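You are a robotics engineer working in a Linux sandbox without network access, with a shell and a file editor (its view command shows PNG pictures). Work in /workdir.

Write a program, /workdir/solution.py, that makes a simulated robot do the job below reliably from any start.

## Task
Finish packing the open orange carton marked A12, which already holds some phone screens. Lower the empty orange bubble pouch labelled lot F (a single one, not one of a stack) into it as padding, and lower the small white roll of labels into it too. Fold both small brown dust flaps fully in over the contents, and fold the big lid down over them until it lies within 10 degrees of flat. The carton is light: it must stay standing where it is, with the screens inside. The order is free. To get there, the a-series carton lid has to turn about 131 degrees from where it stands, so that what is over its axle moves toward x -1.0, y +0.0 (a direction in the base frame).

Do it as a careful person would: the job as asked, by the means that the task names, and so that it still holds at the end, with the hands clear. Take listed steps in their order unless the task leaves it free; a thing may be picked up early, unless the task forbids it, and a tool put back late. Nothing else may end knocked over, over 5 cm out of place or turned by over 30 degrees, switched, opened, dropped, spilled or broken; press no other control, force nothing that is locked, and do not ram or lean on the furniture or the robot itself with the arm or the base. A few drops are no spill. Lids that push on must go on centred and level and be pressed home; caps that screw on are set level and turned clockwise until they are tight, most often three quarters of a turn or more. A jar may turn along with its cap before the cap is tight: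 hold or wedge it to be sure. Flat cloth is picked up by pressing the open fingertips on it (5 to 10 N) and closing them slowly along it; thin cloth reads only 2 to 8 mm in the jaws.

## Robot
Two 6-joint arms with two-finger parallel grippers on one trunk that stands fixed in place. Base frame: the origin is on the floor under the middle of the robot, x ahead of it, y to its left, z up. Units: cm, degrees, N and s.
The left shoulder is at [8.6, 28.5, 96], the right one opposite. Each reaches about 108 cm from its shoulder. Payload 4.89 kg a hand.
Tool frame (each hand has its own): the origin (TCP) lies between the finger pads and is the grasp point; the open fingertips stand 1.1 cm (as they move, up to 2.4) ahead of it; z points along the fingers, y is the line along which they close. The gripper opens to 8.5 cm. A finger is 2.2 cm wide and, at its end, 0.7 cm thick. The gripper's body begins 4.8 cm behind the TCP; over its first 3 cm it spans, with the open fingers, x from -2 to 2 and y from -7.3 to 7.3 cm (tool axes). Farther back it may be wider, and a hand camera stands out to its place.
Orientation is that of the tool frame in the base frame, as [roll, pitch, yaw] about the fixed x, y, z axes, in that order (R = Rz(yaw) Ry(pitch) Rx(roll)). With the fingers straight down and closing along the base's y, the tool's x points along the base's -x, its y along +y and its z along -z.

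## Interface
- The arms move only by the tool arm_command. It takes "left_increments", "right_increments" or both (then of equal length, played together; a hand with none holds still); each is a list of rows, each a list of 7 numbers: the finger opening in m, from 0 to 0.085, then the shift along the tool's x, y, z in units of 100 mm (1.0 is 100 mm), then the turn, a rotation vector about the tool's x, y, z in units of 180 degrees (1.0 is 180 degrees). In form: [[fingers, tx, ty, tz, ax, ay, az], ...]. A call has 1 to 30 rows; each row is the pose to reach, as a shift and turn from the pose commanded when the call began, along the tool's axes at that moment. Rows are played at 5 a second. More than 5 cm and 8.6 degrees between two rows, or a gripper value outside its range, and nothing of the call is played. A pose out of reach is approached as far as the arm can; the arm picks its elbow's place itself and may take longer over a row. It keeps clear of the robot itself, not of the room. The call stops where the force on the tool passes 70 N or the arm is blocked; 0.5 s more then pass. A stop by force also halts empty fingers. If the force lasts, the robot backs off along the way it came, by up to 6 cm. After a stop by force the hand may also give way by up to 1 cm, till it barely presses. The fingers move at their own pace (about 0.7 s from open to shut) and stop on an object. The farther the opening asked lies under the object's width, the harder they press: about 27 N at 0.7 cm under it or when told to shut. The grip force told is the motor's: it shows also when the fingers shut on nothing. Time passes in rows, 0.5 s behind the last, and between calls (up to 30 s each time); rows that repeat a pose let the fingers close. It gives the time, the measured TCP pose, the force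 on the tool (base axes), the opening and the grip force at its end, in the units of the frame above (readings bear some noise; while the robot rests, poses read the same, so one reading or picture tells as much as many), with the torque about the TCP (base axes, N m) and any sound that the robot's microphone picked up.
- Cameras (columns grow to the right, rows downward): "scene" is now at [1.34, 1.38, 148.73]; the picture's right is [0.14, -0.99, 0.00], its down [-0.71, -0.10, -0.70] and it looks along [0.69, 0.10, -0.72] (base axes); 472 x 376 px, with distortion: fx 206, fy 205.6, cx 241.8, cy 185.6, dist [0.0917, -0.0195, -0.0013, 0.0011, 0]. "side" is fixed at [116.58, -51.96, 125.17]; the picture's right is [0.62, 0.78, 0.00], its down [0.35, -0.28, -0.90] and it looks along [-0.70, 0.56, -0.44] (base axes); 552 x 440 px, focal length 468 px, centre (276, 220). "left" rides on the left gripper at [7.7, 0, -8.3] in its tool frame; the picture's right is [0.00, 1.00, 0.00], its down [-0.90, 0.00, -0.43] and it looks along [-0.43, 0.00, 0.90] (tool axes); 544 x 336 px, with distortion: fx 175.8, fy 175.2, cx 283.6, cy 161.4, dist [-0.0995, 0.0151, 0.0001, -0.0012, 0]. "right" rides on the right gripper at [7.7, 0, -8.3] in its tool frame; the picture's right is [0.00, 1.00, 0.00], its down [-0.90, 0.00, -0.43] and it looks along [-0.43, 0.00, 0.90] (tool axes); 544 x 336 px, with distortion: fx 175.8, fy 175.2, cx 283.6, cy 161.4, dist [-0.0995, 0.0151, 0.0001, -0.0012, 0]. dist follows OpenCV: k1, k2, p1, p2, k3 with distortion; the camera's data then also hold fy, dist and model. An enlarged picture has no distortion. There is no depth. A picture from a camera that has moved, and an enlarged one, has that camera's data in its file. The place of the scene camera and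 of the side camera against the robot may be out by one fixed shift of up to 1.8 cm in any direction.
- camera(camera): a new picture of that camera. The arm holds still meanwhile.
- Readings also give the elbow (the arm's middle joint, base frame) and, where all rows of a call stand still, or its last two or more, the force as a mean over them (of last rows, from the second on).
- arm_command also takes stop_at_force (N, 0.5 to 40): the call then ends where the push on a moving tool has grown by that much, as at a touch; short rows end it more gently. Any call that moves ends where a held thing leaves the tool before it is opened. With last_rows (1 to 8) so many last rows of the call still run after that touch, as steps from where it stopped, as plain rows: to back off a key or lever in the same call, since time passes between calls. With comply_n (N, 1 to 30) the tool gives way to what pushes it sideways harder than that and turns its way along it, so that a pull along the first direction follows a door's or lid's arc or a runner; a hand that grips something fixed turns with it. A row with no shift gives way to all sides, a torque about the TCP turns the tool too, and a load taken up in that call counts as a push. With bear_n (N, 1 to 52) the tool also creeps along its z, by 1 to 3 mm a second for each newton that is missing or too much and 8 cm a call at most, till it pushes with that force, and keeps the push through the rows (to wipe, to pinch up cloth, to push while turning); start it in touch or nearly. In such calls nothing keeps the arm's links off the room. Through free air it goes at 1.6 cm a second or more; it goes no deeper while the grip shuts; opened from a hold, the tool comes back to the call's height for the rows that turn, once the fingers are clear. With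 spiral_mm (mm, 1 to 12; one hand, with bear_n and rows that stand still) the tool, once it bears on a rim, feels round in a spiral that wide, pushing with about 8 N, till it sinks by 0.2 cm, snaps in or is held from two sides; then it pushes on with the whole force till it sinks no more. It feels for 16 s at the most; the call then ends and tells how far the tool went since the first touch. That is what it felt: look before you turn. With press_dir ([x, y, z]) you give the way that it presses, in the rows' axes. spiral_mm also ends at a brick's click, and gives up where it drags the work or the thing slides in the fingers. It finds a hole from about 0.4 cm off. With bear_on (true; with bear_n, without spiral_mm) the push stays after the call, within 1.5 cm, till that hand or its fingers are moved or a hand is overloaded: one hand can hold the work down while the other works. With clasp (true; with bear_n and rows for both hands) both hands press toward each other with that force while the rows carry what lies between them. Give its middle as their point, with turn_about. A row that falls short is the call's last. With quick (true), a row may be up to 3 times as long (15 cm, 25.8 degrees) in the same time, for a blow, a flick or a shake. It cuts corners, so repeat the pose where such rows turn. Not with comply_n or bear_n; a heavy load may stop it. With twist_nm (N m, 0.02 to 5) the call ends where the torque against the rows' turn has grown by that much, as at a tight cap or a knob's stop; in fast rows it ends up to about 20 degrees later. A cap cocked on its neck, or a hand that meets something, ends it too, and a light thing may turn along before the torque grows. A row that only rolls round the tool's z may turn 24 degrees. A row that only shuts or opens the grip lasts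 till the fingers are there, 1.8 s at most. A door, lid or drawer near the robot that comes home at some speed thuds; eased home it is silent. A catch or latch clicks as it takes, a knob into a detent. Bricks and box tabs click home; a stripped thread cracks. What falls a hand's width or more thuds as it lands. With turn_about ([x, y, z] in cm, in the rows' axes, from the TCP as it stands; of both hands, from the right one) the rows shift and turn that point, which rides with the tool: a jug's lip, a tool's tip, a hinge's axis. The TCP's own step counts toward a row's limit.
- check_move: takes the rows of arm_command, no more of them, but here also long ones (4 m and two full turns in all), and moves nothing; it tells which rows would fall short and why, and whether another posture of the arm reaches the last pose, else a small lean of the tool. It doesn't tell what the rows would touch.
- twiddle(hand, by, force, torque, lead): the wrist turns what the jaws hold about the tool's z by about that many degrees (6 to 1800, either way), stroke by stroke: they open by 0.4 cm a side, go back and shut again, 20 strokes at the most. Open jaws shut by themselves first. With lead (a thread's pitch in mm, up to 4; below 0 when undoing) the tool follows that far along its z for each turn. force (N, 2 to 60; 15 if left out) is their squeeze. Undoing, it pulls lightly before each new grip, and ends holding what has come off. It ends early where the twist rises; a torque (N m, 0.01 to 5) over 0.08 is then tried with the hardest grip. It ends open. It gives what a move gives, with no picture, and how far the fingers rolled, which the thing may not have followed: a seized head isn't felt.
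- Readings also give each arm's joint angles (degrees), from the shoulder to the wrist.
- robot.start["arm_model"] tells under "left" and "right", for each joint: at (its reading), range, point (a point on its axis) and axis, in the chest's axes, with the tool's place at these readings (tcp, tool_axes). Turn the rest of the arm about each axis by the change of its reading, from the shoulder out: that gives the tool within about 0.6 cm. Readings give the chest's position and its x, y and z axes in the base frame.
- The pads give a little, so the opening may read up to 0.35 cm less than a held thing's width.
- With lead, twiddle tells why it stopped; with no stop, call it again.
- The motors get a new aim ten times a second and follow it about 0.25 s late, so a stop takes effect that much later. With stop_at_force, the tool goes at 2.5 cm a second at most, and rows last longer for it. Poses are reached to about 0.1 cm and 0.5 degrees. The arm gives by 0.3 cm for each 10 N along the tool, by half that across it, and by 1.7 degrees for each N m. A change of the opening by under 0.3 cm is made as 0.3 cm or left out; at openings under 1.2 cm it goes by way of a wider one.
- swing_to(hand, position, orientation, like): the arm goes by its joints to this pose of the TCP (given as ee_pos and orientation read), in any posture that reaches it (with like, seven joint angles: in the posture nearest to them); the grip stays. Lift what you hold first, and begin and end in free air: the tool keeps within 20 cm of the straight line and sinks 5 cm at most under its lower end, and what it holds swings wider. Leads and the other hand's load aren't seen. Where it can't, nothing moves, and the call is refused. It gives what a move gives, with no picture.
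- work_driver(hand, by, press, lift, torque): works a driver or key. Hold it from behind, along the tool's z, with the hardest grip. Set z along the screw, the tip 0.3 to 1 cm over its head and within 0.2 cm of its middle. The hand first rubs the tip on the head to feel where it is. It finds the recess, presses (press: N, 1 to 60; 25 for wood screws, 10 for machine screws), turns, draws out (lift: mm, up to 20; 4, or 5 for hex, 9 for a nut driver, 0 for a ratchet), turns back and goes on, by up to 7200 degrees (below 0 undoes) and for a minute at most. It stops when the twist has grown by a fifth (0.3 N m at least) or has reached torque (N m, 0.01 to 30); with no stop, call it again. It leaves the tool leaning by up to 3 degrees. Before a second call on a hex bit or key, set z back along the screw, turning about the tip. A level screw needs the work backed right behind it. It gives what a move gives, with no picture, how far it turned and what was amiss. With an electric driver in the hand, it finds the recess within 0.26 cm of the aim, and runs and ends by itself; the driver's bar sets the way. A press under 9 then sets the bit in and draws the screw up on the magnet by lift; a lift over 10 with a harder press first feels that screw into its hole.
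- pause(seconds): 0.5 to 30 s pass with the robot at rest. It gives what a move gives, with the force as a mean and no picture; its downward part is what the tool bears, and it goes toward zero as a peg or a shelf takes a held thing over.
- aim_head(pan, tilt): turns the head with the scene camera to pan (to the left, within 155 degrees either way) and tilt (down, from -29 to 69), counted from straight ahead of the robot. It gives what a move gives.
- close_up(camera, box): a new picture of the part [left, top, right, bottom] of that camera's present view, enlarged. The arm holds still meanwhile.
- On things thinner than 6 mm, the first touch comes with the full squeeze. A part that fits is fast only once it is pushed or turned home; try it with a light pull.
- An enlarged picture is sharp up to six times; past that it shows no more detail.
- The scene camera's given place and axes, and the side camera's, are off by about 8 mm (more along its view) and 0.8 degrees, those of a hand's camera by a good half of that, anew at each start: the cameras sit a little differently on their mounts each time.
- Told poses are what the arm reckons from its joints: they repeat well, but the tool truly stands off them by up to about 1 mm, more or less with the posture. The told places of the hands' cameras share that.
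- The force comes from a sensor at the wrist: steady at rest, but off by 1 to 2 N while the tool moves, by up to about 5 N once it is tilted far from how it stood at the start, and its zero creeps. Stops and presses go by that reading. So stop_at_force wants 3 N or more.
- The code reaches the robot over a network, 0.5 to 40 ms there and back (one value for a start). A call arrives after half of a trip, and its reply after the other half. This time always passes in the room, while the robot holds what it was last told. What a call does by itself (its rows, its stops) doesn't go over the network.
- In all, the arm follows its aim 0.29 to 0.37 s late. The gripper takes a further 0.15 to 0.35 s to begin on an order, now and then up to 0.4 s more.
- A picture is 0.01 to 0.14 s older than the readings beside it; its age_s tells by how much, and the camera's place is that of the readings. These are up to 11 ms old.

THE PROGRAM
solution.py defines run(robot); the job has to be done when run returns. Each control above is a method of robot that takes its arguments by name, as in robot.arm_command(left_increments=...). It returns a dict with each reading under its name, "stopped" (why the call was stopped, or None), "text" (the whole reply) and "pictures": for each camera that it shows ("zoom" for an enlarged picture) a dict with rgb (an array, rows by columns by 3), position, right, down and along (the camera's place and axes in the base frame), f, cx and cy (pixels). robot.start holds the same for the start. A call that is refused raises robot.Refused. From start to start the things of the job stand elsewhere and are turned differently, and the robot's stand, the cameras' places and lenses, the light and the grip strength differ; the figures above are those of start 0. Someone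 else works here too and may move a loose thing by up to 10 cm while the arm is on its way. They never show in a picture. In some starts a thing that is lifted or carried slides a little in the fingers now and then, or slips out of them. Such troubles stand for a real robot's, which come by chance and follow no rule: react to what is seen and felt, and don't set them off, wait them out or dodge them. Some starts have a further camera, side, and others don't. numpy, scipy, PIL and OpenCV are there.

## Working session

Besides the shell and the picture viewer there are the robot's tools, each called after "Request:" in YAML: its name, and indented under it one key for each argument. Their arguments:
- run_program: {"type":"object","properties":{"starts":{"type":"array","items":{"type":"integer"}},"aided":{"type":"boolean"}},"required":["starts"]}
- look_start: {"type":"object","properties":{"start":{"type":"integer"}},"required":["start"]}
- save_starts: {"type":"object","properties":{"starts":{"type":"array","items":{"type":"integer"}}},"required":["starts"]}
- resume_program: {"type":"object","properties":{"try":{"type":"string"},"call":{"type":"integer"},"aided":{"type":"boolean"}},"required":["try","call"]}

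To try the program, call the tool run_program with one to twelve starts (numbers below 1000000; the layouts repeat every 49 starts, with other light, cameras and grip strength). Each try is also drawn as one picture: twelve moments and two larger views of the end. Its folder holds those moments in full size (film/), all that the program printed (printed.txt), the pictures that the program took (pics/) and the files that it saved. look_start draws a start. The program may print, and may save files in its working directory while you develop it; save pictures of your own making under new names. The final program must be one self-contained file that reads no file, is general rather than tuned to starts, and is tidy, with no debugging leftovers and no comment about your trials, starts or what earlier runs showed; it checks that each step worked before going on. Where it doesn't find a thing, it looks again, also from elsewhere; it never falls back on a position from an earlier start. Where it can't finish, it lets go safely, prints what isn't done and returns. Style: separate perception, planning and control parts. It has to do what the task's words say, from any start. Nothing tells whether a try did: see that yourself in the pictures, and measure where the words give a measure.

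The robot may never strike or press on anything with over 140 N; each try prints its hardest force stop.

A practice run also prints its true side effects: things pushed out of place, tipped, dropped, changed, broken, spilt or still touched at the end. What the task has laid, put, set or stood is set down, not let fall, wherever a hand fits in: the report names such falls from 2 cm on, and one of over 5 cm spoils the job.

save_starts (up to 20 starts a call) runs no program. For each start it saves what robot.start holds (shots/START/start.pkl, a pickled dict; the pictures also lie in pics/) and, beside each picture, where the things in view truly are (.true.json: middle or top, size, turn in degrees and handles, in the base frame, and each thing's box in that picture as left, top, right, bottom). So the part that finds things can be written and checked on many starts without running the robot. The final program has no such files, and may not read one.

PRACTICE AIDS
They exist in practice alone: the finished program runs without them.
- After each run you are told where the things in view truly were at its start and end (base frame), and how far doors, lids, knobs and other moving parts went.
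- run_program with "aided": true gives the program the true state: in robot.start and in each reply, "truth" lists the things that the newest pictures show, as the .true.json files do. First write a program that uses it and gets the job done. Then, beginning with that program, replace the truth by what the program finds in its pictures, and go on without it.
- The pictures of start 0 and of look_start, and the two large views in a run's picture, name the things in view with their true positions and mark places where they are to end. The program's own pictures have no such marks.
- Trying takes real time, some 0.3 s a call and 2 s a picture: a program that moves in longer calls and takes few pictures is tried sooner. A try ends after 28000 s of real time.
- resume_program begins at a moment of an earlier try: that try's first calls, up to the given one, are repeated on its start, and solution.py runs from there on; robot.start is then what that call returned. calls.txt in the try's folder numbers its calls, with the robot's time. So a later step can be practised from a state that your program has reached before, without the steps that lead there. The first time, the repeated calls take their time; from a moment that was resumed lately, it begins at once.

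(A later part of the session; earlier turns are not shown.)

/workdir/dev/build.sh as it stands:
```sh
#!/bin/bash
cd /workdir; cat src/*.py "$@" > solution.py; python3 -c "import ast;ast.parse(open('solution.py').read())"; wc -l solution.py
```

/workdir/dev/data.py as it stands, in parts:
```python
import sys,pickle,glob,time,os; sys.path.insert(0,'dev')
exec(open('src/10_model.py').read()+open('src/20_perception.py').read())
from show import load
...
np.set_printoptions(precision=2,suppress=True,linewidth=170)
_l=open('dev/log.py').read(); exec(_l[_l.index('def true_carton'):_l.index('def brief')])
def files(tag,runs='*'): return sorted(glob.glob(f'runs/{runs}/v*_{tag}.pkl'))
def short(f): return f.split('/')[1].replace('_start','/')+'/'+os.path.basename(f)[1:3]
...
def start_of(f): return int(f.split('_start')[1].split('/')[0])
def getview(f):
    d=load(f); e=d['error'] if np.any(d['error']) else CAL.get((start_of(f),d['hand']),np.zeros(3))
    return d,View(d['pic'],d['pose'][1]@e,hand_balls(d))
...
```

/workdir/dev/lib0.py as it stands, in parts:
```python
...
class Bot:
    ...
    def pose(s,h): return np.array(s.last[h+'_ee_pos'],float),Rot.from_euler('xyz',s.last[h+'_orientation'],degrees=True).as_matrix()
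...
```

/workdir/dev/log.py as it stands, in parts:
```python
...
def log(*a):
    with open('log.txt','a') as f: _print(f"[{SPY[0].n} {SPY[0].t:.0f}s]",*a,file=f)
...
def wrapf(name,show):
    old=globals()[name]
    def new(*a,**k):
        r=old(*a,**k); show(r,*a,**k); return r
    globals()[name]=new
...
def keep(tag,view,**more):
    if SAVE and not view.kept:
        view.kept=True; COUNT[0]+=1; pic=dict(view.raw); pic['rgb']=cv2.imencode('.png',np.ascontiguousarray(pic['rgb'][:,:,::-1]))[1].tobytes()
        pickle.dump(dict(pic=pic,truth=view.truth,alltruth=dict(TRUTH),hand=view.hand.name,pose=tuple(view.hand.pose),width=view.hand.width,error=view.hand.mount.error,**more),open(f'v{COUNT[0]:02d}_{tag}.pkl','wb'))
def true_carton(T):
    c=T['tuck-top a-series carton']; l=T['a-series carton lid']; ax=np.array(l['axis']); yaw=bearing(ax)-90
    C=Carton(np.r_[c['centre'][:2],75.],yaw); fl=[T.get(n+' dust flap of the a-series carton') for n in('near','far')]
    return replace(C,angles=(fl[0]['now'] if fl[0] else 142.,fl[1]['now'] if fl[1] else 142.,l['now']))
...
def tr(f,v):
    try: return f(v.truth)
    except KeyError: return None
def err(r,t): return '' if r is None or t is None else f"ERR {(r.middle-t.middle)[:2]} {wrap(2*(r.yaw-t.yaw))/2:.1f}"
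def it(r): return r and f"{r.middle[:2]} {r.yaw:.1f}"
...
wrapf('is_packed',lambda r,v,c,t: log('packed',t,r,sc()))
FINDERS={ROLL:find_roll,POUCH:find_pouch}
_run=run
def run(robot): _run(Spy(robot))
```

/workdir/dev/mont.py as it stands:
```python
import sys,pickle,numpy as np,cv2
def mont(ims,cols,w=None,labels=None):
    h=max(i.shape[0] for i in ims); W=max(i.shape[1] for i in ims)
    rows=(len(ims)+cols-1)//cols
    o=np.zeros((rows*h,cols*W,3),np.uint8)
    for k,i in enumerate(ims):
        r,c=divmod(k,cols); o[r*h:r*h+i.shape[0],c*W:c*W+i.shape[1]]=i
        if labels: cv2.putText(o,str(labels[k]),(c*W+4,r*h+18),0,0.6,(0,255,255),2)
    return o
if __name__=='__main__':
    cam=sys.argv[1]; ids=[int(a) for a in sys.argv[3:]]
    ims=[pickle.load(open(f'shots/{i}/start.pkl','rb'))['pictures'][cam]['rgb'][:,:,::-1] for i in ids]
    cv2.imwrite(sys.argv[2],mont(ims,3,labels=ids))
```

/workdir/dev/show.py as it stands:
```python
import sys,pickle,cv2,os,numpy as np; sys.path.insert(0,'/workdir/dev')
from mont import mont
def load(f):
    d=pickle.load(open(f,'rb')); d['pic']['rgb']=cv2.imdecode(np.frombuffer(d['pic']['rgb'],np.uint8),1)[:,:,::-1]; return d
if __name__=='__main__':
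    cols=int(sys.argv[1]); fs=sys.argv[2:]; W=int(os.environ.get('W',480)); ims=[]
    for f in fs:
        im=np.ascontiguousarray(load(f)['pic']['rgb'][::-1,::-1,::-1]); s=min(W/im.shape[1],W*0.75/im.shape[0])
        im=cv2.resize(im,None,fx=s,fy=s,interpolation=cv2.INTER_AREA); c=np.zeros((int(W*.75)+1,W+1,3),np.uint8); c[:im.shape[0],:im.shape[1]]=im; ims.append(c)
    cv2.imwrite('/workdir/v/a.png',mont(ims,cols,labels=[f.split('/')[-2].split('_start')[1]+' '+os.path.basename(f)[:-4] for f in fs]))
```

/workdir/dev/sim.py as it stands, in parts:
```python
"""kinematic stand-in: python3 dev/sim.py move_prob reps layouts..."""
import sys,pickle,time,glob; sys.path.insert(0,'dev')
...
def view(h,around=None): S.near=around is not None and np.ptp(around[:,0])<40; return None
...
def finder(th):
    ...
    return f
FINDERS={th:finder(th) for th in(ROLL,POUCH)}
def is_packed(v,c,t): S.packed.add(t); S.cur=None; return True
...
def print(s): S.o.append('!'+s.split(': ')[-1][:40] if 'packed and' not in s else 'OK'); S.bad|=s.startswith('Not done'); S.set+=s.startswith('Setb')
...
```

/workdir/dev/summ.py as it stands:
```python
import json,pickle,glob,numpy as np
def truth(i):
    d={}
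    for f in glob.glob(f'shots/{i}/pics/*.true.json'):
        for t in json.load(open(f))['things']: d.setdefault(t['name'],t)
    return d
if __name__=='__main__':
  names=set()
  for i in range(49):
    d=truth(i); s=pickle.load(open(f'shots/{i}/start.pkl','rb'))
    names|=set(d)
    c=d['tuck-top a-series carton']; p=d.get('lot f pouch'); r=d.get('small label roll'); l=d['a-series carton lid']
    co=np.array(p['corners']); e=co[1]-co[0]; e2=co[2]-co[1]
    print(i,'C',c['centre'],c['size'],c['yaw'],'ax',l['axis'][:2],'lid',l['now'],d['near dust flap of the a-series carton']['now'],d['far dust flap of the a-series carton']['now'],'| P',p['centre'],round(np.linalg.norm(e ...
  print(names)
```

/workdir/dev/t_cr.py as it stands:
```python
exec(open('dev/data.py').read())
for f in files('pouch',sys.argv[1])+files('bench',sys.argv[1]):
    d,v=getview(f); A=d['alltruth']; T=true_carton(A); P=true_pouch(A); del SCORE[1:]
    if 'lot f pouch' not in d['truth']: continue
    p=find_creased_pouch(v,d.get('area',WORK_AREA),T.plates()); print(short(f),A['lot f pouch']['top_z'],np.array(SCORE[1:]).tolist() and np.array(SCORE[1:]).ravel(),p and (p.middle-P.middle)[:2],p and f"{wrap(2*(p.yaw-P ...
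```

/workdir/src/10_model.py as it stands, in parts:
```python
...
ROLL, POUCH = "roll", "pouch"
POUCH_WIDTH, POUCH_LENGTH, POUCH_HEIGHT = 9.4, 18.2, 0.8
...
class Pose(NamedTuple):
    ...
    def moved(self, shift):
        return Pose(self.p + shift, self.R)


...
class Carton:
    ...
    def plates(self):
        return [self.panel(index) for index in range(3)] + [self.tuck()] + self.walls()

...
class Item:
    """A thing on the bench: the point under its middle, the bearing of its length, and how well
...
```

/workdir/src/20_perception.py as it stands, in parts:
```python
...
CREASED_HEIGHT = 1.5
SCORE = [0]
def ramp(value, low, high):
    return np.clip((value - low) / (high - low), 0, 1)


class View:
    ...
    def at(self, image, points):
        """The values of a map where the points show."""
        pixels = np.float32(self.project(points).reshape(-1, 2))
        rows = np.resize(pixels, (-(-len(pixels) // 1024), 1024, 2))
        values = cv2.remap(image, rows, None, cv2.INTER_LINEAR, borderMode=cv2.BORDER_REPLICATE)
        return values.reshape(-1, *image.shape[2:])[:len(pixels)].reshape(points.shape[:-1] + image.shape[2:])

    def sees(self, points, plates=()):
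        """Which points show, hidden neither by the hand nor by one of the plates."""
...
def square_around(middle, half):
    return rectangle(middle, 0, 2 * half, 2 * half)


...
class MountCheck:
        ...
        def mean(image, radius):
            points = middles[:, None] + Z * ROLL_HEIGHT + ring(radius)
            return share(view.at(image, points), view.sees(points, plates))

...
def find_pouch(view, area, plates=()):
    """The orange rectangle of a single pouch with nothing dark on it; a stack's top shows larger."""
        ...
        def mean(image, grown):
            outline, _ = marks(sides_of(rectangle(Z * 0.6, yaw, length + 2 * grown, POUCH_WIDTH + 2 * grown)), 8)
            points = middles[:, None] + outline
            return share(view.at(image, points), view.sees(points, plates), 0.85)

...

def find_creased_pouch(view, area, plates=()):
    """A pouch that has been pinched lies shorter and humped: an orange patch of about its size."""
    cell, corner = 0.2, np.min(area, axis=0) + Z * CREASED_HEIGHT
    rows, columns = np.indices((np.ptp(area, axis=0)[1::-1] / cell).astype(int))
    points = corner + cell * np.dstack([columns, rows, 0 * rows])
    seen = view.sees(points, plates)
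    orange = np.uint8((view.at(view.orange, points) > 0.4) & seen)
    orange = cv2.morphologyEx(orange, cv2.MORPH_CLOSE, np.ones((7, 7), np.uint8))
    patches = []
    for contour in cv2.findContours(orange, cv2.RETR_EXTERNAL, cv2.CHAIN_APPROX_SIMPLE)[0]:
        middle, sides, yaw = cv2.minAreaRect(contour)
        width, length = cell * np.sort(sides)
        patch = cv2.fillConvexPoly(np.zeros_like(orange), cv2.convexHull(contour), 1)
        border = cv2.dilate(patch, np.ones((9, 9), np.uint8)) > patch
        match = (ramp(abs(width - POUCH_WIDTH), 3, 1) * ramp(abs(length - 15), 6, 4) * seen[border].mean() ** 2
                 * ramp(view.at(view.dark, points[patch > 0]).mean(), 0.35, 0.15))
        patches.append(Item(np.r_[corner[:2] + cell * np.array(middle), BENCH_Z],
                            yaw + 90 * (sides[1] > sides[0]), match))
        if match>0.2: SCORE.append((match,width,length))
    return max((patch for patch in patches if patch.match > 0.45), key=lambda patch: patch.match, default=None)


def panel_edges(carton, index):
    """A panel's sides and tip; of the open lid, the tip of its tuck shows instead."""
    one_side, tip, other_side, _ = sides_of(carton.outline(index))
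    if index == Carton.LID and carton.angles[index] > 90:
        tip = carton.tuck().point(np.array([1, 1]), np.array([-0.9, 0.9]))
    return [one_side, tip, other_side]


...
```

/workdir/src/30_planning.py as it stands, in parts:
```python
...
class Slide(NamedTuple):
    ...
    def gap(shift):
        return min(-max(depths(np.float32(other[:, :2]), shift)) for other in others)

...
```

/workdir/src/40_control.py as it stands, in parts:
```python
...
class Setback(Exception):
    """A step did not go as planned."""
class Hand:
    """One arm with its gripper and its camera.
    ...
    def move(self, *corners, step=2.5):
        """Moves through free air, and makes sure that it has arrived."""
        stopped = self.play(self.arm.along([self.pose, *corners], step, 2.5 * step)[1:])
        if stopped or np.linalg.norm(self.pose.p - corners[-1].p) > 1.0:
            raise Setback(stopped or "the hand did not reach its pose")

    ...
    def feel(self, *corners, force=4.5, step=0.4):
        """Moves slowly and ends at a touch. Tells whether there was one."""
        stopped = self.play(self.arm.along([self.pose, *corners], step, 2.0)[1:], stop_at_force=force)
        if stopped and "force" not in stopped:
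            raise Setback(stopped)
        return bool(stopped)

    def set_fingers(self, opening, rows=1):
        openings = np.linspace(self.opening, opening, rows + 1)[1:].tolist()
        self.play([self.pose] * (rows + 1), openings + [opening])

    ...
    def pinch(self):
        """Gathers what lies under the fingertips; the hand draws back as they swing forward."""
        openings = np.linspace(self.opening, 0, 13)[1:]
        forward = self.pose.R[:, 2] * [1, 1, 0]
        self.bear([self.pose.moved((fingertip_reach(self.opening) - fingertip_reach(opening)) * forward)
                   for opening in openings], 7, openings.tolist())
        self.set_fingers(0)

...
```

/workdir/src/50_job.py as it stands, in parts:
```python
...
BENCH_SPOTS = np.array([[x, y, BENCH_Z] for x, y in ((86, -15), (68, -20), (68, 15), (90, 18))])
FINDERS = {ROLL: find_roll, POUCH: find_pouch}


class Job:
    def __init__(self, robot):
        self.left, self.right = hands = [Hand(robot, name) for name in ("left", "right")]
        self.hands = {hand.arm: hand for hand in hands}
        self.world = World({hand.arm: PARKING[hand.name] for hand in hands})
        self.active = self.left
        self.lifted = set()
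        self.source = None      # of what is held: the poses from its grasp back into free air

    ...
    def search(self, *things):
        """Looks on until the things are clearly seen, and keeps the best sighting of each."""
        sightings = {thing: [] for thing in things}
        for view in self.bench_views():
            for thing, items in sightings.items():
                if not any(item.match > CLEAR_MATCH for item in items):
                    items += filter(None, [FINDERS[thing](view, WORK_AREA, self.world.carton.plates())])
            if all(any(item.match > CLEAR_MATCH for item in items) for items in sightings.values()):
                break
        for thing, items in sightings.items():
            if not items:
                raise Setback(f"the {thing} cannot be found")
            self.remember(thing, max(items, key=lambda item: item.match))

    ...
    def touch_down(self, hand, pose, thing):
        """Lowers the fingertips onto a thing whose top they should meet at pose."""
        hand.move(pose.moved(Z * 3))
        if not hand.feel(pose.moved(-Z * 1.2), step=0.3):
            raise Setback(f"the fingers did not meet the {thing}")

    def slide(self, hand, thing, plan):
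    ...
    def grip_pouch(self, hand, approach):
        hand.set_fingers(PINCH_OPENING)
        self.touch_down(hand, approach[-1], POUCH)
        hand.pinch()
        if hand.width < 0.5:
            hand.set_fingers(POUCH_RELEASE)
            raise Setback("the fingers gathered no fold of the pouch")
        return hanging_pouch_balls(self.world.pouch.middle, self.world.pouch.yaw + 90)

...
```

```bash
cd /workdir; python3 - <<'EOF'
p='src/20_perception.py'; s=open(p).read()
a=s.index("def find_creased_pouch"); b=s.index("def panel_edges(")
s=s[:a]+'''def find_creased_pouch(view, area, plates=()):
    """A pouch that has been pinched lies shorter and humped: an orange patch of about its size,
    with nothing dark on it, whose whole border is in sight."""
    cell, low, high = 0.2, np.min(area, axis=0), np.max(area, axis=0)
    corner = low + [-POUCH_LENGTH, -POUCH_LENGTH, CREASED_HEIGHT]
    rows, columns = np.indices(((high - low + 2 * POUCH_LENGTH)[1::-1] / cell).astype(int))
    points = corner + cell * np.dstack([columns, rows, 0 * rows])
    seen = view.sees(points, plates)
    orange = np.uint8((view.at(view.orange, points) > 0.4) & seen)
    orange = cv2.morphologyEx(orange, cv2.MORPH_CLOSE, np.ones((7, 7), np.uint8))
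    patches = []
    for contour in cv2.findContours(orange, cv2.RETR_EXTERNAL, cv2.CHAIN_APPROX_SIMPLE)[0]:
        centre, sides, yaw = cv2.minAreaRect(contour)
        middle, (width, length) = np.r_[corner[:2] + cell * np.array(centre), low[2]], cell * np.sort(sides)
        patch = cv2.fillConvexPoly(np.zeros_like(orange), cv2.convexHull(contour), 1)
        border = cv2.dilate(patch, np.ones((9, 9), np.uint8)) > patch
        match = (ramp(abs(width - 9.1), 2.4, 1.2) * ramp(abs(length - 15.5), 4.5, 2.5) * seen[border].mean() ** 2
                 * ramp(view.at(view.dark, points[patch > 0]).mean(), 0.35, 0.15))
        if match>0.1: SCORE.append((match,width,length))
        if match > 0.45 and np.all((low <= middle) & (middle <= high)):
            patches.append(Item(middle, yaw + 90 * (sides[1] > sides[0]), match))
    return max(patches, key=lambda patch: patch.match, default=None)


'''+s[b:]
open(p,'w').write(s)
p='src/50_job.py'; s=open(p).read()
s=s.replace("FINDERS = {ROLL: find_roll, POUCH: find_pouch}\n","")
s=s.replace("        self.lifted = set()\n","        self.finders = {ROLL: find_roll, POUCH: find_pouch}\n        self.lifted = set()\n")
s=s.replace("FINDERS[","self.finders[")
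s=s.replace("        hand.pinch()\n","        self.finders[POUCH] = find_creased_pouch\n        hand.pinch()\n")
open(p,'w').write(s)
p='dev/log.py'; s=open(p).read()
s=s.replace("FINDERS={ROLL:find_roll,POUCH:find_pouch}\n","wrapf('find_creased_pouch',lambda r,v,a,p=(): (keep('pouch',v,area=a),log('creased',v.hand.name,it(r),np.round(SCORE[1:],2).tolist(),err(r,tr(true_pouch,v))),SCORE.__delitem__(slice(1,None))))\n")
open(p,'w').write(s)
p='dev/sim.py'; s=open(p).read()
s=s.replace("FINDERS={th:finder(th) for th in(ROLL,POUCH)}","find_roll=finder(ROLL); find_pouch=find_creased_pouch=finder(POUCH)")
open(p,'w').write(s)
EOF
python3 dev/t_cr.py '019*' | head -14; python3 dev/t_cr.py '01[678]*' | awk '{print}' | grep -E "/0[23] |/44/"
cat > dev/exp.py <<'EOF'
_lift=Hand.lift; DONE=[]
def lift(self,load,pose):
    _lift(self,load,pose)
    k='p' if self.width<3 else 'r'
    if DONE.count(k)<(2 if k=='p' else 1):
        DONE.append(k)
        if k=='p' and DONE.count(k)==1: self.move(self.pose.moved(-Z*4))
        o=self.opening; self.set_fingers(8.5 if k=='r' else 3.); self.move(self.pose.moved(Z*3)); self.set_fingers(o); raise Setback('test drop')
Hand.lift=lift
_steps=Job.steps
Job.steps=lambda self: _steps(self)[:3]
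EOF
dev/build.sh dev/log.py dev/exp.py;  cat v/m1.txt v/m2.txt | wc -l;  grep -h -v " ok " v/m1.txt v/m2.txt | cut -c1-260
```

```text
019/62/06 75.8 [ 1.    9.06 17.28] [-0.77  0.01] 0 [ 10.  -3. -16.]
019/62/14 79.2 [ 1.    9.92 14.14] [ 0.72 -0.25] 1 [ 39. -15. -44.]
019/62/15 79.2 [ 1.    9.73 14.67] [ 0.52 -0.16] 2 [ 18. -31. -35.]
019/62/16 79.2 [ 1.    8.95 14.1 ] [ 0.25 -0.17] 0 [ 15. -11. -40.]
019/62/17 79.2 [ 1.    9.96 14.35] [ 0.72 -0.39] 0 [ 30.  -5. -32.]
019/62/18 79.2 [ 0.2   9.33 11.82] None None [ 23. -36. -35.]
019/62/19 79.2 [ 0.78  9.43 15.89] [ 0.53 -0.21] 3 [  8. -43. -32.]
019/62/20 79.2 [ 1.   10.19 13.92] [ 0.54 -0.4 ] 4 [ 10.  -8. -16.]
019/62/21 79.3 [ 1.    8.1  15.62] [0.28 0.02] 0 [  9.  -1. -17.]
019/62/23 79.3 [ 1.    8.13 15.23] [ 0.46 -0.39] 3 [ 36. -11. -43.]
019/62/24 79.3 [ 0.82  8.05 15.83] [ 0.38 -0.44] 1 [ 15. -28. -35.]
019/62/25 79.3 [ 1.    8.37 15.22] [ 0.35 -0.35] 0 [ 12.  -8. -40.]
019/62/26 79.3 [ 1.    8.03 15.79] [ 0.46 -0.32] 1 [ 26.  -1. -32.]
019/62/27 79.3 [] None None [ 20. -33. -34.]
018/44/03 75.8 [ 0.26  9.29 12.36] None None [ 22. -14. -35.]
018/44/04 75.8 [ 0.54  9.49 12.56] [-1.28 -2.57] -0 [ 18.  -6. -32.]
018/44/09 75.8 [ 1.    9.   17.38] [ 0.16 -1.26] 0 [ -2.  16. -14.]
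018/44/10 75.8 [ 1.    9.2  16.81] [-1.78  0.16] 0 [ 17.  -5. -10.]
018/44/11 75.8 [ 0.72  9.26 17.78] [ 0.3  -0.41] 0 [ -6.   2. -23.]
016/1/02 75.8 [ 0.94  9.65 18.12] [-0.81 -0.11] -0 [ 34. -19. -44.]
016/20/02 75.8 [ 0.95  9.51 18.09] [-1.15 -0.11] 1 [ 34. -14. -44.]
016/35/02 75.8 [ 0.88  9.88 14.55] [-1.15 -1.29] 0 [ 44. -23. -44.]
016/4/02 75.8 [ 0.97  9.65 18.07] [-0.88  0.46] -0 [ 44. -24. -44.]
016/7/02 75.8 [ 0.99  9.6  18.01] [-0.85  0.12] 0 [ 38. -13. -43.]
017/140/02 75.8 [ 1.    9.56 18.  ] [-1.84 -0.04] -0 [ 44. -18. -45.]
017/179/02 75.8 [ 0.98  9.54 18.05] [-1.11  0.26] -0 [ 34. -19. -43.]
017/44/02 75.8 [] None None [ 43. -18. -44.]
017/45/02 75.8 [ 0.96  9.55 18.08] [-1.52 -0.1 ] 0 [ 39. -19. -44.]
017/53/02 75.8 [ 0.99  9.55 18.01] [-1.66  0.2 ] -0 [ 44. -24. -44.]
017/57/02 75.8 [ 1.    9.49 17.87] [-0.7   0.47] -0 [ 44. -18. -44.]
017/62/02 75.8 [ 0.92  9.72 18.16] [-0.69  0.21] -0 [ 39. -14. -43.]
017/96/02 75.8 [ 1.    9.68 17.96] [-1.35  0.24] -0 [ 44. -14. -44.]
018/0/02 75.8 [ 1.    9.45 17.91] [-1.51  0.53] -1 [ 38. -19. -44.]
018/35/02 75.8 [ 0.88  9.87 14.49] [-1.27 -1.27] 0 [ 44. -23. -44.]
018/4/02 75.8 [ 0.95  9.65 18.11] [-1.01  0.39] 0 [ 44. -24. -44.]
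018/44/02 75.8 [] None None [ 43. -18. -44.]
1672 solution.py
150
5/12 set gap3.1 sl1.9 off4 t186 cpu28 L[-0.3 -0.2] r 0.0   20/ 10>  -0/ 10/  0 l 1.4  -15/ 20>  -0/ 20/  0 MOVED[ 2.9 -9. ] r 3.8  164/ 20>  -0/ 20/  0 !there is no free way for the arm. Fl0 OK
```

Request:
run_program:
  starts: [20,7]
  aided: true

```text
start 20: the program ran to its end; ended at 252 s after 139 calls; force stops 0; side effects: none; picture: runs/020_start20/film.png
truly, at the start (base frame, cm): lot f pouch middle [78.9, -15.5, 75.4]; tuck-top a-series carton middle [70.0, 15.0, 80.1], turned 0.0 degrees; small label roll middle [65.9, -13.0, 76.8], turned -59.0 degrees; near dust flap of the a-series carton middle [69.9, 3.7, 86.7], turned to 142.1 degrees (shut 0.0, open 150.0); far dust flap of the a-series carton middle [69.9, 26.3, 86.7], turned to 142.1 degrees (shut 0.0, open 150.0); a-series carton lid middle [78.7, 15.0, 88.9], turned to 135.4 degrees (shut 0.0, open 175.0); a-series carton tuck flap middle [81.6, 15.0, 93.3], turned to 18.0 degrees (shut 4.0, open 90.0); protective film middle [70.1, 15.4, 76.5], its own corners [[66.5, 7.1, 76.4], [73.5, 7.1, 76.5], [73.5, 22.9, 76.5], [66.5, 22.9, 76.4]], 100% lying open; lot f phone screen middle [70.0, 15.0, 76.3], turned 0.0 degrees
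truly, at the end (base frame, cm): lot f pouch middle [69.7, 14.7, 82.1]; tuck-top a-series carton middle [70.0, 15.0, 80.1], turned 0.0 degrees; small label roll middle [70.1, 14.8, 78.3], turned -38.0 degrees; near dust flap of the a-series carton middle [69.9, 3.7, 86.7], turned to 142.2 degrees (shut 0.0, open 150.0); far dust flap of the a-series carton middle [69.9, 26.3, 86.7], turned to 142.2 degrees (shut 0.0, open 150.0); a-series carton lid middle [78.7, 15.0, 88.9], turned to 135.6 degrees (shut 0.0, open 175.0); sticker scrap middle [57.3, -56.0, 75.0], turned -80.0 degrees
truly, parts that move: near dust flap of the a-series carton turns from 0 (shut) to 150 (open) degrees: 142.1 at the start, 142.1 to 142.2 on the way, 142.2 at the end; far dust flap of the a-series carton turns from 0 (shut) to 150 (open) degrees: 142.1 at the start, 142.1 to 142.2 on the way, 142.2 at the end; a-series carton lid turns from 0 (shut) to 175 (open) degrees: 135.4 at the start, 135.4 to 135.6 on the way, 135.6 at the end; a-series carton tuck flap turns from 4 (shut) to 90 (open) degrees: 18 at the start, 18 to 18 on the way, 18 at the end; lamp switch turns from -12 (shut) to 12 (open) degrees: 12 at the start, 12 to 12 on the way, 12 at the end; lamp head turns from 0 (shut) to -72 (open) degrees: -72 at the start, -72 to -72 on the way, -72 at the end; chair seat turns from 0 (shut) to 90 (open) degrees: 0 at the start, 0 to 0 on the way, 0 at the end
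Setback in lowering the label roll into the carton: test drop.
Setback in lowering the pouch into the carton: test drop.
Setback in lowering the pouch into the carton: test drop.
The carton is packed and shut.

start 7: the program ran to its end; ended at 344 s after 196 calls; force stops 0; side effects: none; picture: runs/020_start7/film.png
truly, at the start (base frame, cm): lot f pouch middle [83.9, -15.5, 75.4]; tuck-top a-series carton middle [73.2, 9.1, 80.1], turned 90.0 degrees; small label roll middle [64.3, -19.1, 76.8], turned 157.0 degrees; near dust flap of the a-series carton middle [84.5, 9.1, 86.7], turned to 142.1 degrees (shut 0.0, open 150.0); far dust flap of the a-series carton middle [61.9, 8.9, 86.7], turned to 142.1 degrees (shut 0.0, open 150.0); a-series carton lid middle [73.2, 17.8, 88.9], turned to 135.4 degrees (shut 0.0, open 175.0); a-series carton tuck flap middle [73.1, 20.7, 93.3], turned to 18.0 degrees (shut 4.0, open 90.0); lamp switch middle [76.1, -27.4, 129.3], turned to 12.0 degrees (shut -12.0, open 12.0); lamp head middle [80.1, -27.5, 128.8], turned to -72.0 degrees (shut 0.0, open -72.0)
truly, at the end (base frame, cm): lot f pouch middle [84.4, -15.5, 76.6]; tuck-top a-series carton middle [73.2, 9.1, 80.1], turned 90.0 degrees; small label roll middle [73.0, 9.1, 78.2], turned -97.0 degrees; near dust flap of the a-series carton middle [84.5, 9.1, 86.7], turned to 142.1 degrees (shut 0.0, open 150.0); far dust flap of the a-series carton middle [61.9, 8.9, 86.7], turned to 142.1 degrees (shut 0.0, open 150.0); a-series carton lid middle [73.2, 17.8, 88.9], turned to 135.4 degrees (shut 0.0, open 175.0)
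truly, parts that move: near dust flap of the a-series carton turns from 0 (shut) to 150 (open) degrees: 142.1 at the start, 142.1 to 142.1 on the way, 142.1 at the end; far dust flap of the a-series carton turns from 0 (shut) to 150 (open) degrees: 142.1 at the start, 142.1 to 142.1 on the way, 142.1 at the end; a-series carton lid turns from 0 (shut) to 175 (open) degrees: 135.4 at the start, 135.4 to 135.4 on the way, 135.4 at the end; a-series carton tuck flap turns from 4 (shut) to 90 (open) degrees: 18 at the start, 18 to 18 on the way, 18 at the end; lamp switch turns from -12 (shut) to 12 (open) degrees: 12 at the start, 12 to 12 on the way, 12 at the end; lamp head turns from 0 (shut) to -72 (open) degrees: -72 at the start, -72 to -72 on the way, -72 at the end; chair seat turns from 0 (shut) to 90 (open) degrees: 0 at the start, 0 to 0 on the way, 0 at the end
Setback in lowering the label roll into the carton: test drop.
Setback in lowering the pouch into the carton: test drop.
Setback in lowering the pouch into the carton: test drop.
Setback in lowering the pouch into the carton: the pouch is not where it was.
Setback in lowering the pouch into the carton: the pouch is not where it was.
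Setback in lowering the pouch into the carton: the pouch is not where it was.
Setback in lowering the pouch into the carton: the pouch is not where it was.
Not done: lowering the pouch into the carton.
```

```bash
cd /workdir; for s in 20 7; do sed -n '/plan pouch/,$p' runs/020_start$s/log.txt | grep -E "creased|plan|bear|feel|carton.*P" | sed 's/carton.*R\[[^P]*//; s/carton.*P\[/P[/; s/C\[.*//' | cut -c1-130 | head -24; echo; done; W=400 python3 dev/show.py 4 $(ls runs/020_start20/v*_pouch.pkl | tail -4) $(ls runs/020_start20/v*_carton.pkl | tail -1) $(ls runs/020_start7/v*_pouch.pkl | sed -n 2,8p)
```

```text
[48 94s] plan pouch left 0.0 [ 79.22 -16.11  77.64] -14/15/0 > [70.4  14.85 83.5 ] 1/15/0
[54 107s]  feel left True [ 79.39 -15.96  77.33] goal [ 79.33 -15.98  76.44] F [ 0.1 -1.   2.5] w 7.03
[55 111s]  bear left [ 79.17 -15.92  78.23] [ 0.2 -0.8  5.5] 1.04
[67 126s] P[78.8, -15.3, 76.1] top78.8 
[70 130s] creased left None [[0.23, 11.22, 15.17]] 
[73 133s] creased left None [[0.22, 11.24, 15.55]] 
[76 137s] creased left [ 78.5  -15.52] 70.4 [[0.92, 10.39, 15.27]] ERR [-0.3  -0.22] 0.5
[76 137s] plan pouch left 2.0 [ 79.11 -15.73  77.64] -20/15/0 > [70.41 14.87 83.5 ] 1/15/0
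[79 141s] creased left [ 78.73 -15.67] 70.7 [[0.75, 10.6, 14.8]] ERR [-0.07 -0.37] 0.7
[82 148s]  feel left True [ 79.32 -15.92  77.37] goal [ 79.34 -15.89  76.44] F [-0.5 -0.9  1.6] w 7.03
[83 153s]  bear left [ 79.17 -15.89  78.16] [-1.  -0.5  6.1] 0.93
[91 165s]  feel left True [ 79.15 -15.9   78.93] goal [ 79.17 -15.89  77.16] F [ 0.3 -0.9  2.2] w 0.93
[97 175s] P[78.0, -15.4, 77.0] top80.7 
[100 178s] creased left None [] 
[103 182s] creased left None [] 
[106 185s] creased left [ 77.87 -15.69] 70.9 [[0.46, 10.95, 14.49]] ERR [-0.13 -0.29] -0.0
[109 188s] creased left None [[0.35, 11.08, 14.17]] 
[112 192s] creased left None [[0.26, 10.94, 12.48]] 
[115 196s] creased left [ 78.66 -14.04] 85.2 [[0.61, 9.37, 15.38]] ERR [0.66 1.36] 14.3
[115 196s] plan pouch left 1.0 [ 79.31 -14.09  77.64] 175/-15/0 > [69.4  14.92 83.5 ] 0/-15/0
[119 203s] creased left [ 78.24 -15.47] 71.1 [[0.22, 10.46, 15.38], [0.7, 10.53, 14.42]] ERR [ 0.24 -0.07] 0.2
[119 203s] plan pouch left 3.5 [ 78.86 -15.68  77.64] 161/-15/0 > [69.4  14.92 83.5 ] 0/-15/0
[122 206s] creased left [ 78.26 -15.49] 71.1 [[0.76, 10.59, 14.61]] ERR [ 0.26 -0.09] 0.2
[125 212s]  feel left True [ 78.93 -15.72  77.37] goal [ 78.87 -15.7   76.44] F [-0.1 -1.4  2. ] w 7.03

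[47 100s] plan pouch left 1.2 [ 84.26 -15.76  77.72] -15/25/0 > [73.07  9.04 83.54] 91/25/0
[53 113s]  feel left True [ 84.12 -15.87  77.4 ] goal [ 84.13 -15.89  76.52] F [ 0.  -0.4  2.6] w 7.04
[54 117s]  bear left [ 83.81 -15.83  78.22] [-0.1 -0.4  6.9] 0.99
[66 133s] P[84.7, -15.6, 76.0] top78.6 
[69 138s] creased left None [[0.13, 11.35, 15.58]] 
[72 141s] creased left None [[0.17, 11.27, 15.55]] 
[75 145s] creased left [ 84.53 -15.72] 60.0 [[0.78, 10.57, 15.53]] ERR [-0.17 -0.12] -0.3
[75 145s] plan pouch left 1.2 [ 84.81 -15.88  77.72] -30/25/0 > [73.08  9.04 83.54] 90/25/0
[78 148s] creased left [ 84.54 -15.82] 59.9 [[0.75, 10.6, 15.03]] ERR [-0.16 -0.22] -0.4
[81 155s]  feel left True [ 84.84 -15.97  77.47] goal [ 84.81 -15.98  76.52] F [-0.7  0.3  2. ] w 7.01
[82 159s]  bear left [ 84.56 -15.84  78.2 ] [-0.4 -0.1  6.6] 0.99
[90 172s]  feel left True [ 84.57 -15.82  78.58] goal [ 84.56 -15.84  77.19] F [-0.7 -0.3  1.8] w 0.96
[96 183s] P[84.4, -15.5, 76.6] top79.9 
[99 188s] creased left None [] 
[102 191s] creased left None [] 
[105 195s] creased left [ 84.45 -15.87] 56.3 [[0.57, 10.82, 14.37]] ERR [ 0.05 -0.37] -0.9
[108 198s] creased left None [] 
[111 202s] creased left None [] 
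[114 205s] creased left None [] 
[114 205s] plan pouch left 3.2 [ 84.72 -16.05  77.72] -34/25/0 > [73.07  9.07 83.54] 90/25/0
[117 210s] creased left None [[0.31, 11.12, 14.2]] 
[120 216s] P[84.4, -15.5, 76.6] top79.9 
[123 221s] creased left None [] 
[126 224s] creased left None [] 
```

View /workdir/v/a.png

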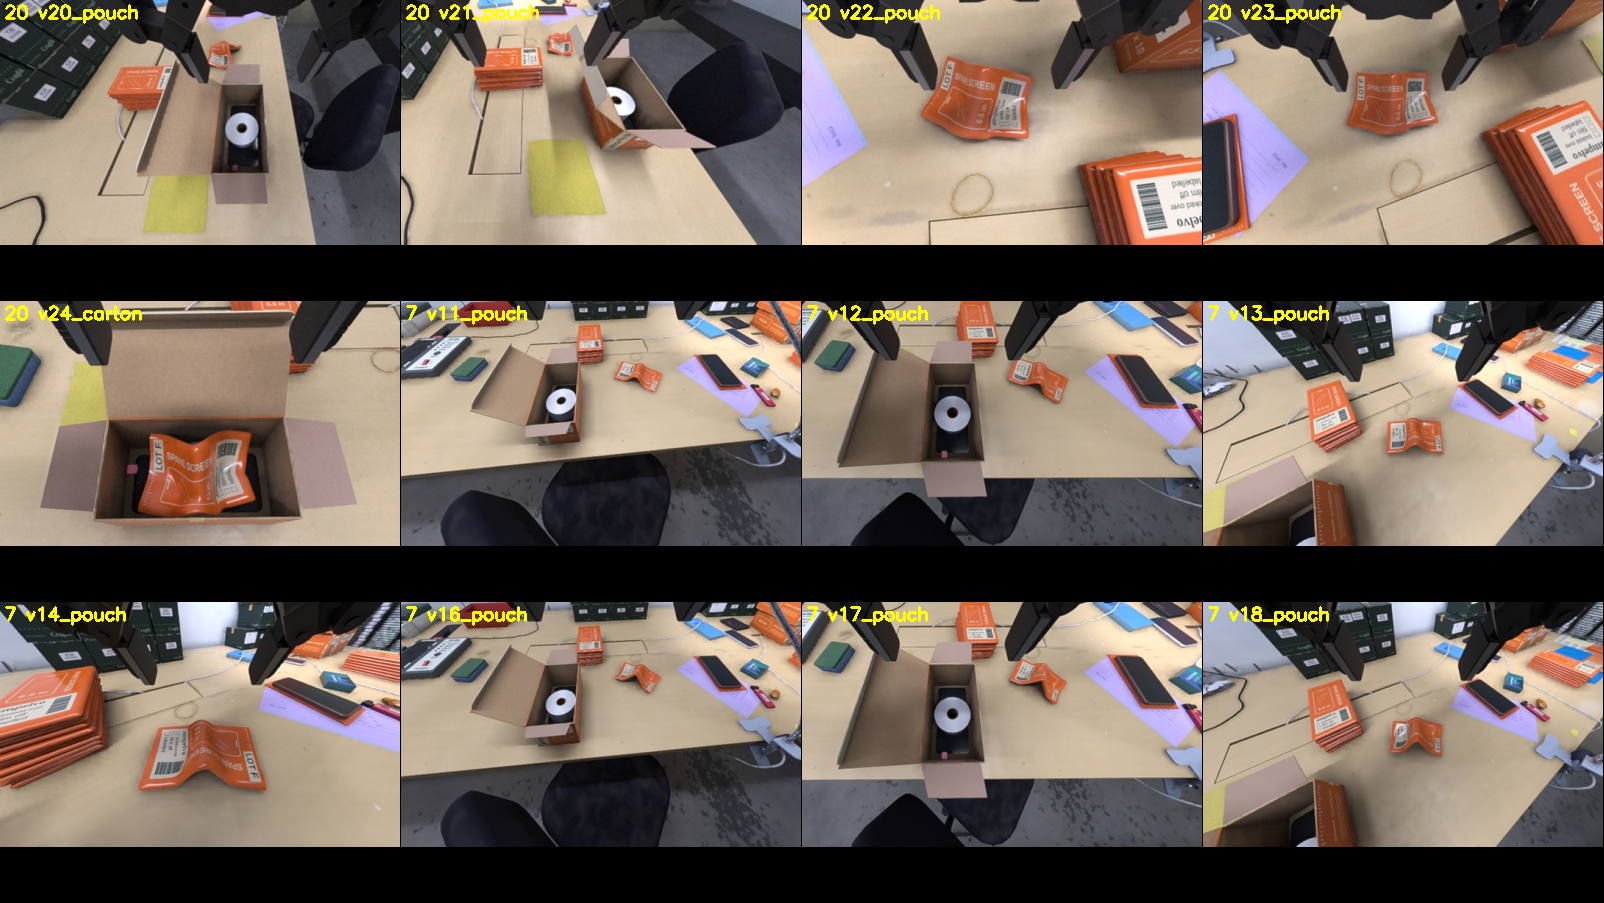

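```bash
cd /workdir; python3 - <<'EOF'
p='src/20_perception.py'; s=open(p).read()
a=s.index("        centre, sides, yaw = cv2.minAreaRect"); b=s.index("    return max(patches")
s=s[:a]+'''        _, sides, yaw = cv2.minAreaRect(contour)
        patch = cv2.drawContours(np.zeros_like(orange), [contour], 0, 1, cv2.FILLED)
        border = cv2.dilate(patch, np.ones((9, 9), np.uint8)) > patch
        inside = points[patch > 0]
        length = cell * max(sides) + cell
        width = len(inside) * cell ** 2 / length
        middle = inside.mean(axis=0) - Z * CREASED_HEIGHT
        match = (ramp(abs(width - 8.5), 3, 1.5) * ramp(abs(length - 15.5), 4.5, 3) * seen[border].mean() ** 2
                 * ramp(view.at(view.dark, inside).mean(), 0.35, 0.15))
        if match>0.1: SCORE.append((match,width,length))
        if match > 0.45 and np.all(np.abs(middle - (low + high) / 2)[:2] < (high - low)[:2] / 2):
            patches.append(Item(middle, yaw + 90 * (sides[1] > sides[0]), match))
'''+s[b:]
open(p,'w').write(s)
EOF
python3 dev/t_cr.py '020*' | awk 'NR<=16 || (NR>18 && NR<30)'; echo;  python3 dev/t_cr.py '01[6789]*' | python3 -c "
import sys,re
for l in sys.stdin:
    b=re.findall(r'\[([^\]]*)\]',l); n=len(b[0].split())
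    if n>3 or 'None' in l or max(abs(float(x)) for x in b[1].split())>2: print(l.strip())"
```

```text
020/20/09 75.8 [ 1.    8.92 17.66] [-0.71 -0.17] 1 [  9.  -2. -19.]
020/20/11 78.8 [ 0.21  5.82 12.8   0.86  6.79 15.37] [-1.21 -1.39] 1 [ 34. -14. -44.]
020/20/12 78.8 [ 0.27  9.14 15.11  1.    8.9  15.75] [-0.08  0.29] 1 [ 18. -31. -35.]
020/20/13 78.8 [ 1.    8.82 15.47] [-0.38 -0.01] 0 [ 10. -11. -41.]
020/20/14 78.8 [ 1.    8.58 15.  ] [-0.35 -0.09] 1 [  9.  -3. -19.]
020/20/16 80.7 [ 0.23  5.84 12.8   1.    8.08 14.61] [ 0.13 -0.42] 2 [ 33. -14. -44.]
020/20/17 80.7 [ 0.28  9.19 15.12  1.    8.29 14.45] [0.7  0.09] 2 [ 17. -31. -35.]
020/20/18 80.7 [ 1.    8.06 14.69] [-0.02 -0.19] -0 [  9. -11. -41.]
020/20/19 80.7 [ 1.    8.   14.37] [0.25 0.4 ] -0 [ 10. -11. -33.]
020/20/20 80.7 [ 0.11  5.71 12.68] None None [ 10. -39. -35.]
020/20/21 80.7 [ 0.83  7.85 15.58] [0.58 1.58] 14 [-13. -49. -33.]
020/20/22 80.7 [ 0.94  8.68 14.62] [ 0.07 -0.04] 0 [ -7.  -0. -23.]
020/20/23 80.7 [ 1.    8.6  14.81] [ 0.06 -0.1 ] 0 [ -6.   2. -23.]
020/7/09 75.8 [ 1.    8.84 17.48] [-0.68 -0.14] 0 [  9.  -2. -16.]
020/7/11 78.6 [ 0.89  6.84 15.78] [-1.31 -1.07] -0 [ 39. -14. -43.]
020/7/12 78.6 [ 0.79  6.76 15.75] [-1.01 -0.73] -1 [ 20. -25. -34.]
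020/7/16 79.9 [ 0.77  6.65 14.73] [-0.65 -1.07] -1 [ 38. -13. -43.]
020/7/17 79.9 [ 0.9   8.39 14.29] [0.2  0.03] -1 [ 19. -25. -34.]
020/7/18 79.9 [ 1.    8.26 14.57] [ 0.08 -0.23] -1 [ 11.  -8. -31.]
020/7/19 79.9 [ 1.    8.18 14.8 ] [ 0.08 -0.34] -1 [ 24.  -8. -31.]
020/7/20 79.9 [ 0.68  6.53 14.3 ] [-0.02 -0.4 ] -1 [ 20. -38. -33.]
020/7/21 79.9 [] None None [  2. -46. -31.]
020/7/22 79.9 [ 1.    8.02 14.4 ] [ 0.17 -0.26] -1 [  7.  -5. -16.]
020/7/24 79.9 [ 0.77  6.65 14.68] [-0.61 -1.06] -1 [ 38. -13. -43.]
020/7/25 79.9 [ 0.89  8.35 14.4 ] [0.2  0.04] -1 [ 19. -25. -34.]
020/7/26 79.9 [ 1.    8.31 14.57] [ 0.08 -0.24] -1 [ 15. -10. -39.]
020/7/27 79.9 [ 1.    8.17 14.79] [ 0.08 -0.33] -1 [ 24.  -8. -31.]

016/35/06 75.8 [ 0.13  8.09 19.74] None None [ 10.  -6. -14.]
017/45/07 75.8 [ 0.3   6.46 14.07  0.8   8.59 17.75] [0.4  0.08] 0 [ -4.   1. -23.]
017/96/07 75.8 [ 1.    7.08 17.64] [-2.06 -0.77] -1 [ 15.  -9. -14.]
018/4/09 75.8 [ 0.66  8.95 15.8   1.    8.94 17.61] [-0.68 -0.2 ] 0 [  9.  -2. -18.]
018/44/03 75.8 [] None None [ 22. -14. -35.]
018/44/04 75.8 [ 0.63  7.91 12.76] [-0.94 -3.18] -0 [ 18.  -6. -32.]
018/44/09 75.8 [] None None [ -2.  16. -14.]
018/44/10 75.8 [ 0.7   6.55 17.01] [-2.49 -0.81] 0 [ 17.  -5. -10.]
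019/62/14 79.2 [ 0.36  6.03 14.34] None None [ 39. -15. -44.]
019/62/18 79.2 [ 0.23  6.46 12.02] None None [ 23. -36. -35.]
019/62/23 79.3 [] None None [ 36. -11. -43.]
019/62/27 79.3 [] None None [ 20. -33. -34.]
019/62/28 79.3 [] None None [  5. -39. -32.]
019/62/30 79.3 [] None None [ 36. -11. -44.]
019/62/34 79.3 [ 0.42  6.26 15.68] None None [ 22. -28. -35.]
019/62/35 79.3 [] None None [  5. -23. -32.]
019/62/37 79.3 [] None None [ 36. -11. -44.]
019/62/41 79.3 [ 0.41  6.24 15.75] None None [ 22. -28. -35.]
019/62/42 79.3 [] None None [ -1. -45. -32.]
019/62/44 79.3 [] None None [ 36. -11. -44.]
019/62/48 79.3 [ 0.43  6.28 15.72] None None [ 22. -28. -35.]
019/62/49 79.3 [] None None [ -1. -17. -32.]
016/20/02 75.8 [ 0.26  5.88 12.8   1.    7.25 18.29] [-1.68 -1.61] 1 [ 34. -14. -44.]
016/35/02 75.8 [ 0.19  6.55 17.4   0.9   8.33 14.75] [-1.41 -1.98] 0 [ 44. -23. -44.]
017/140/02 75.8 [ 0.99  6.99 18.2 ] [-2.17 -1.18] -0 [ 44. -18. -45.]
017/44/02 75.8 [] None None [ 43. -18. -44.]
017/45/02 75.8 [ 1.    7.35 18.28] [-2.06 -1.51] 0 [ 39. -19. -44.]
017/53/02 75.8 [ 0.97  6.95 18.21] [-2.13 -1.01] -0 [ 44. -24. -44.]
018/35/02 75.8 [ 0.18  6.64 17.2   0.9   8.18 14.69] [-1.51 -1.87] 0 [ 44. -23. -44.]
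018/44/02 75.8 [] None None [ 43. -18. -44.]
```

```bash
cd /workdir; python3 - <<'EOF'
p='src/20_perception.py'; s=open(p).read()
s=s.replace("patch = cv2.drawContours(np.zeros_like(orange), [contour], 0, 1, cv2.FILLED)","patch = cv2.fillConvexPoly(np.zeros_like(orange), cv2.convexHull(contour), 1)")
s=s.replace("ramp(abs(width - 8.5), 3, 1.5)","ramp(abs(width - 9.0), 2.5, 1.2)")
open(p,'w').write(s)
p='src/50_job.py'; s=open(p).read()
s=s.replace('''        hand.move(pose.moved(Z * 3))
        if not hand.feel(pose.moved(-Z * 1.2), step=0.3):
            raise Setback(f"the fingers did not meet the {thing}")
''','''        if not hand.feel(pose.moved(Z * 3), pose.moved(-Z * 1.2)):
            raise Setback(f"the fingers did not meet the {thing}")
        if hand.pose.p[2] > pose.p[2] + 2.0:
            raise Setback(f"the fingers met something higher than the {thing}")
''')
open(p,'w').write(s)
EOF
python3 dev/t_cr.py '0[12][06789]*' | python3 -c "
import sys,re,numpy as np
M=[]
for l in sys.stdin:
    b=re.findall(r'\[([^\]]*)\]',l); n=len(b[0].split())
    if 'None' not in l and n==3: M.append([float(x) for x in (b[0]+' '+b[1]).split()])
    if n>3 or ('None' in l and n) or ('None' not in l and max(abs(float(x)) for x in b[1].split())>2): print(l.strip())
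print(len(M),np.percentile(M,[0,10,50,90,100],axis=0).round(2))"; cat v/m1.txt v/m2.txt | wc -l;  grep -h -v " ok " v/m1.txt v/m2.txt | cut -c1-330
```

```text
016/35/06 75.8 [ 0.12  8.84 19.74] None None [ 10.  -6. -14.]
017/45/07 75.8 [ 0.13  6.89 14.07  0.74  9.05 17.75] [ 0.3  -0.06] 0 [ -4.   1. -23.]
018/4/09 75.8 [ 0.65  9.24 15.8   1.    9.19 17.61] [-0.67 -0.2 ] 0 [  9.  -2. -18.]
018/44/03 75.8 [ 0.39  8.31 12.56] None None [ 22. -14. -35.]
018/44/04 75.8 [ 0.69  9.3  12.76] [-1.21 -2.68] -0 [ 18.  -6. -32.]
019/62/24 79.3 [ 0.33  7.03 16.03] None None [ 15. -28. -35.]
019/62/31 79.3 [ 0.32  7.   15.98] None None [ 15. -28. -35.]
019/62/34 79.3 [ 0.28  6.94 15.68] None None [ 22. -28. -35.]
019/62/38 79.3 [ 0.31  6.99 16.12] None None [ 15. -28. -35.]
019/62/41 79.3 [ 0.27  6.93 15.75] None None [ 22. -28. -35.]
019/62/45 79.3 [ 0.3   6.98 16.07] None None [ 15. -28. -35.]
019/62/48 79.3 [ 0.28  6.94 15.72] None None [ 22. -28. -35.]
020/20/22 80.7 [ 0.26  8.97 15.58  0.87  9.3  14.62] [ 0.02 -0.05] 0 [ -7.  -0. -23.]
016/35/02 75.8 [ 0.14  9.31 17.4   0.88  9.33 14.75] [-1.38 -1.66] 0 [ 44. -23. -44.]
018/35/02 75.8 [ 0.14  9.38 17.2   0.88  9.29 14.69] [-1.51 -1.65] 0 [ 44. -23. -44.]
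99 [[ 0.47  7.12 12.68 -1.83 -2.68]
 [ 0.71  7.76 14.34 -1.13 -0.18]
 [ 1.    9.52 15.73 -0.24 -0.04]
 [ 1.   10.04 18.25  0.35  0.38]
 [ 1.   10.57 18.49  0.57  1.45]]
196
5/12 set gap3.1 sl1.9 off4 t186 cpu28 L[-0.3 -0.2] r 0.0   20/ 10>  -0/ 10/  0 l 1.4  -15/ 20>  -0/ 20/  0 MOVED[ 2.9 -9. ] r 3.8  164/ 20>  -0/ 20/  0 !there is no free way for the arm. Fl0 OK
```

```bash
cd /workdir; python3 - <<'EOF'
import re,numpy as np
L=open('v/m1.txt').readlines()+open('v/m2.txt').readlines()
A=np.array([[float(x) for x in re.search(r'gap(\S+) sl(\S+) off(\S+) t(\S+) cpu(\S+)',l).groups()] for l in L]); print(np.percentile(A,[0,5,50,100],axis=0))
for l,a in zip(L,A):
    if a[0]<1.2 or a[2]<0 or a[4]>100: print(l[:250].strip())
EOF
cat > dev/t_false.py <<'EOF'
exec(open('dev/data.py').read())
R={}
for f in files('bench')+files('pouch','01[89]*')+files('pouch','02*')[::3]:
    d,v=getview(f); A=d['alltruth']; T=true_carton(A); st=start_of(f)%49; P0=np.r_[shot_truth(st)['lot f pouch']['centre'][:2],75]
    for n,at in(('stack',P0+[17,17.5,0]),('lotG',P0+[0,-30.5,0])):
        SCORE[:]=[(0,0,0)]; find_pouch(v,square_around(at,7),T.plates()); a=SCORE[0][0]
        p=find_creased_pouch(v,square_around(at,7),T.plates()); R.setdefault(n,[]).append((a,p.match if p else 0))
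        if a>.35 or p: print(short(f),n,round(a,2),p and round(p.match,2),np.round(at-v.position))
    ro=[]
for n,a in R.items(): print(n,len(a),np.max(a,0))
EOF
python3 dev/t_false.py
```

```text
[[  2.     0.5    1.   138.     9.  ]
 [  2.4    1.2    2.   140.    10.75]
 [  4.     2.3    6.   172.    17.  ]
 [  8.     4.5   14.   287.    75.  ]]
015/0/02 stack 0.46 None [ 55.  -1. -44.]
016/1/02 stack 0.44 None [ 51.  -2. -44.]
016/20/02 stack 0.4 None [ 51.   4. -44.]
017/44/02 stack 0.39 None [ 60.  -1. -44.]
017/45/02 stack 0.47 None [ 56.  -1. -44.]
017/62/02 stack 0.38 None [ 56.   3. -43.]
017/96/02 stack 0.38 None [ 61.   4. -44.]
018/0/02 stack 0.46 None [ 55.  -1. -44.]
018/44/02 stack 0.4 None [ 60.  -1. -44.]
019/62/02 stack 0.39 None [ 56.   3. -43.]
020/20/02 stack 0.4 None [ 51.   3. -44.]
018/44/04 stack 0.41 None [ 35.  12. -32.]
019/62/06 stack 0.39 None [ 27.  14. -16.]
019/62/14 stack 0.4 None [ 56.   3. -44.]
019/62/17 stack 0.38 None [ 47.  13. -32.]
019/62/19 stack 0.38 None [ 25. -25. -32.]
019/62/21 stack 0.39 None [ 29.  14. -17.]
019/62/23 stack 0.39 None [ 56.   4. -43.]
019/62/28 stack 0.37 None [ 25. -25. -32.]
019/62/30 stack 0.4 None [ 56.   3. -44.]
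019/62/33 stack 0.38 None [ 47.  13. -32.]
019/62/35 stack 0.37 None [ 25.  -8. -32.]
019/62/37 stack 0.4 None [ 56.   3. -44.]
019/62/40 stack 0.37 None [ 47.  13. -32.]
019/62/44 stack 0.41 None [ 56.   3. -44.]
019/62/49 stack 0.4 None [ 19.  -2. -32.]
020/20/20 stack 0.43 None [ 27. -22. -35.]
020/7/22 stack 0.43 None [ 24.  13. -16.]
020/7/26 stack 0.37 None [ 31.   8. -39.]
020/7/33 stack 0.36 None [ 36.  -7. -34.]
020/7/46 stack 0.45 None [ 24.  13. -16.]
stack 79 [0.47 0.  ]
lotG 79 [0.13 0.  ]
```

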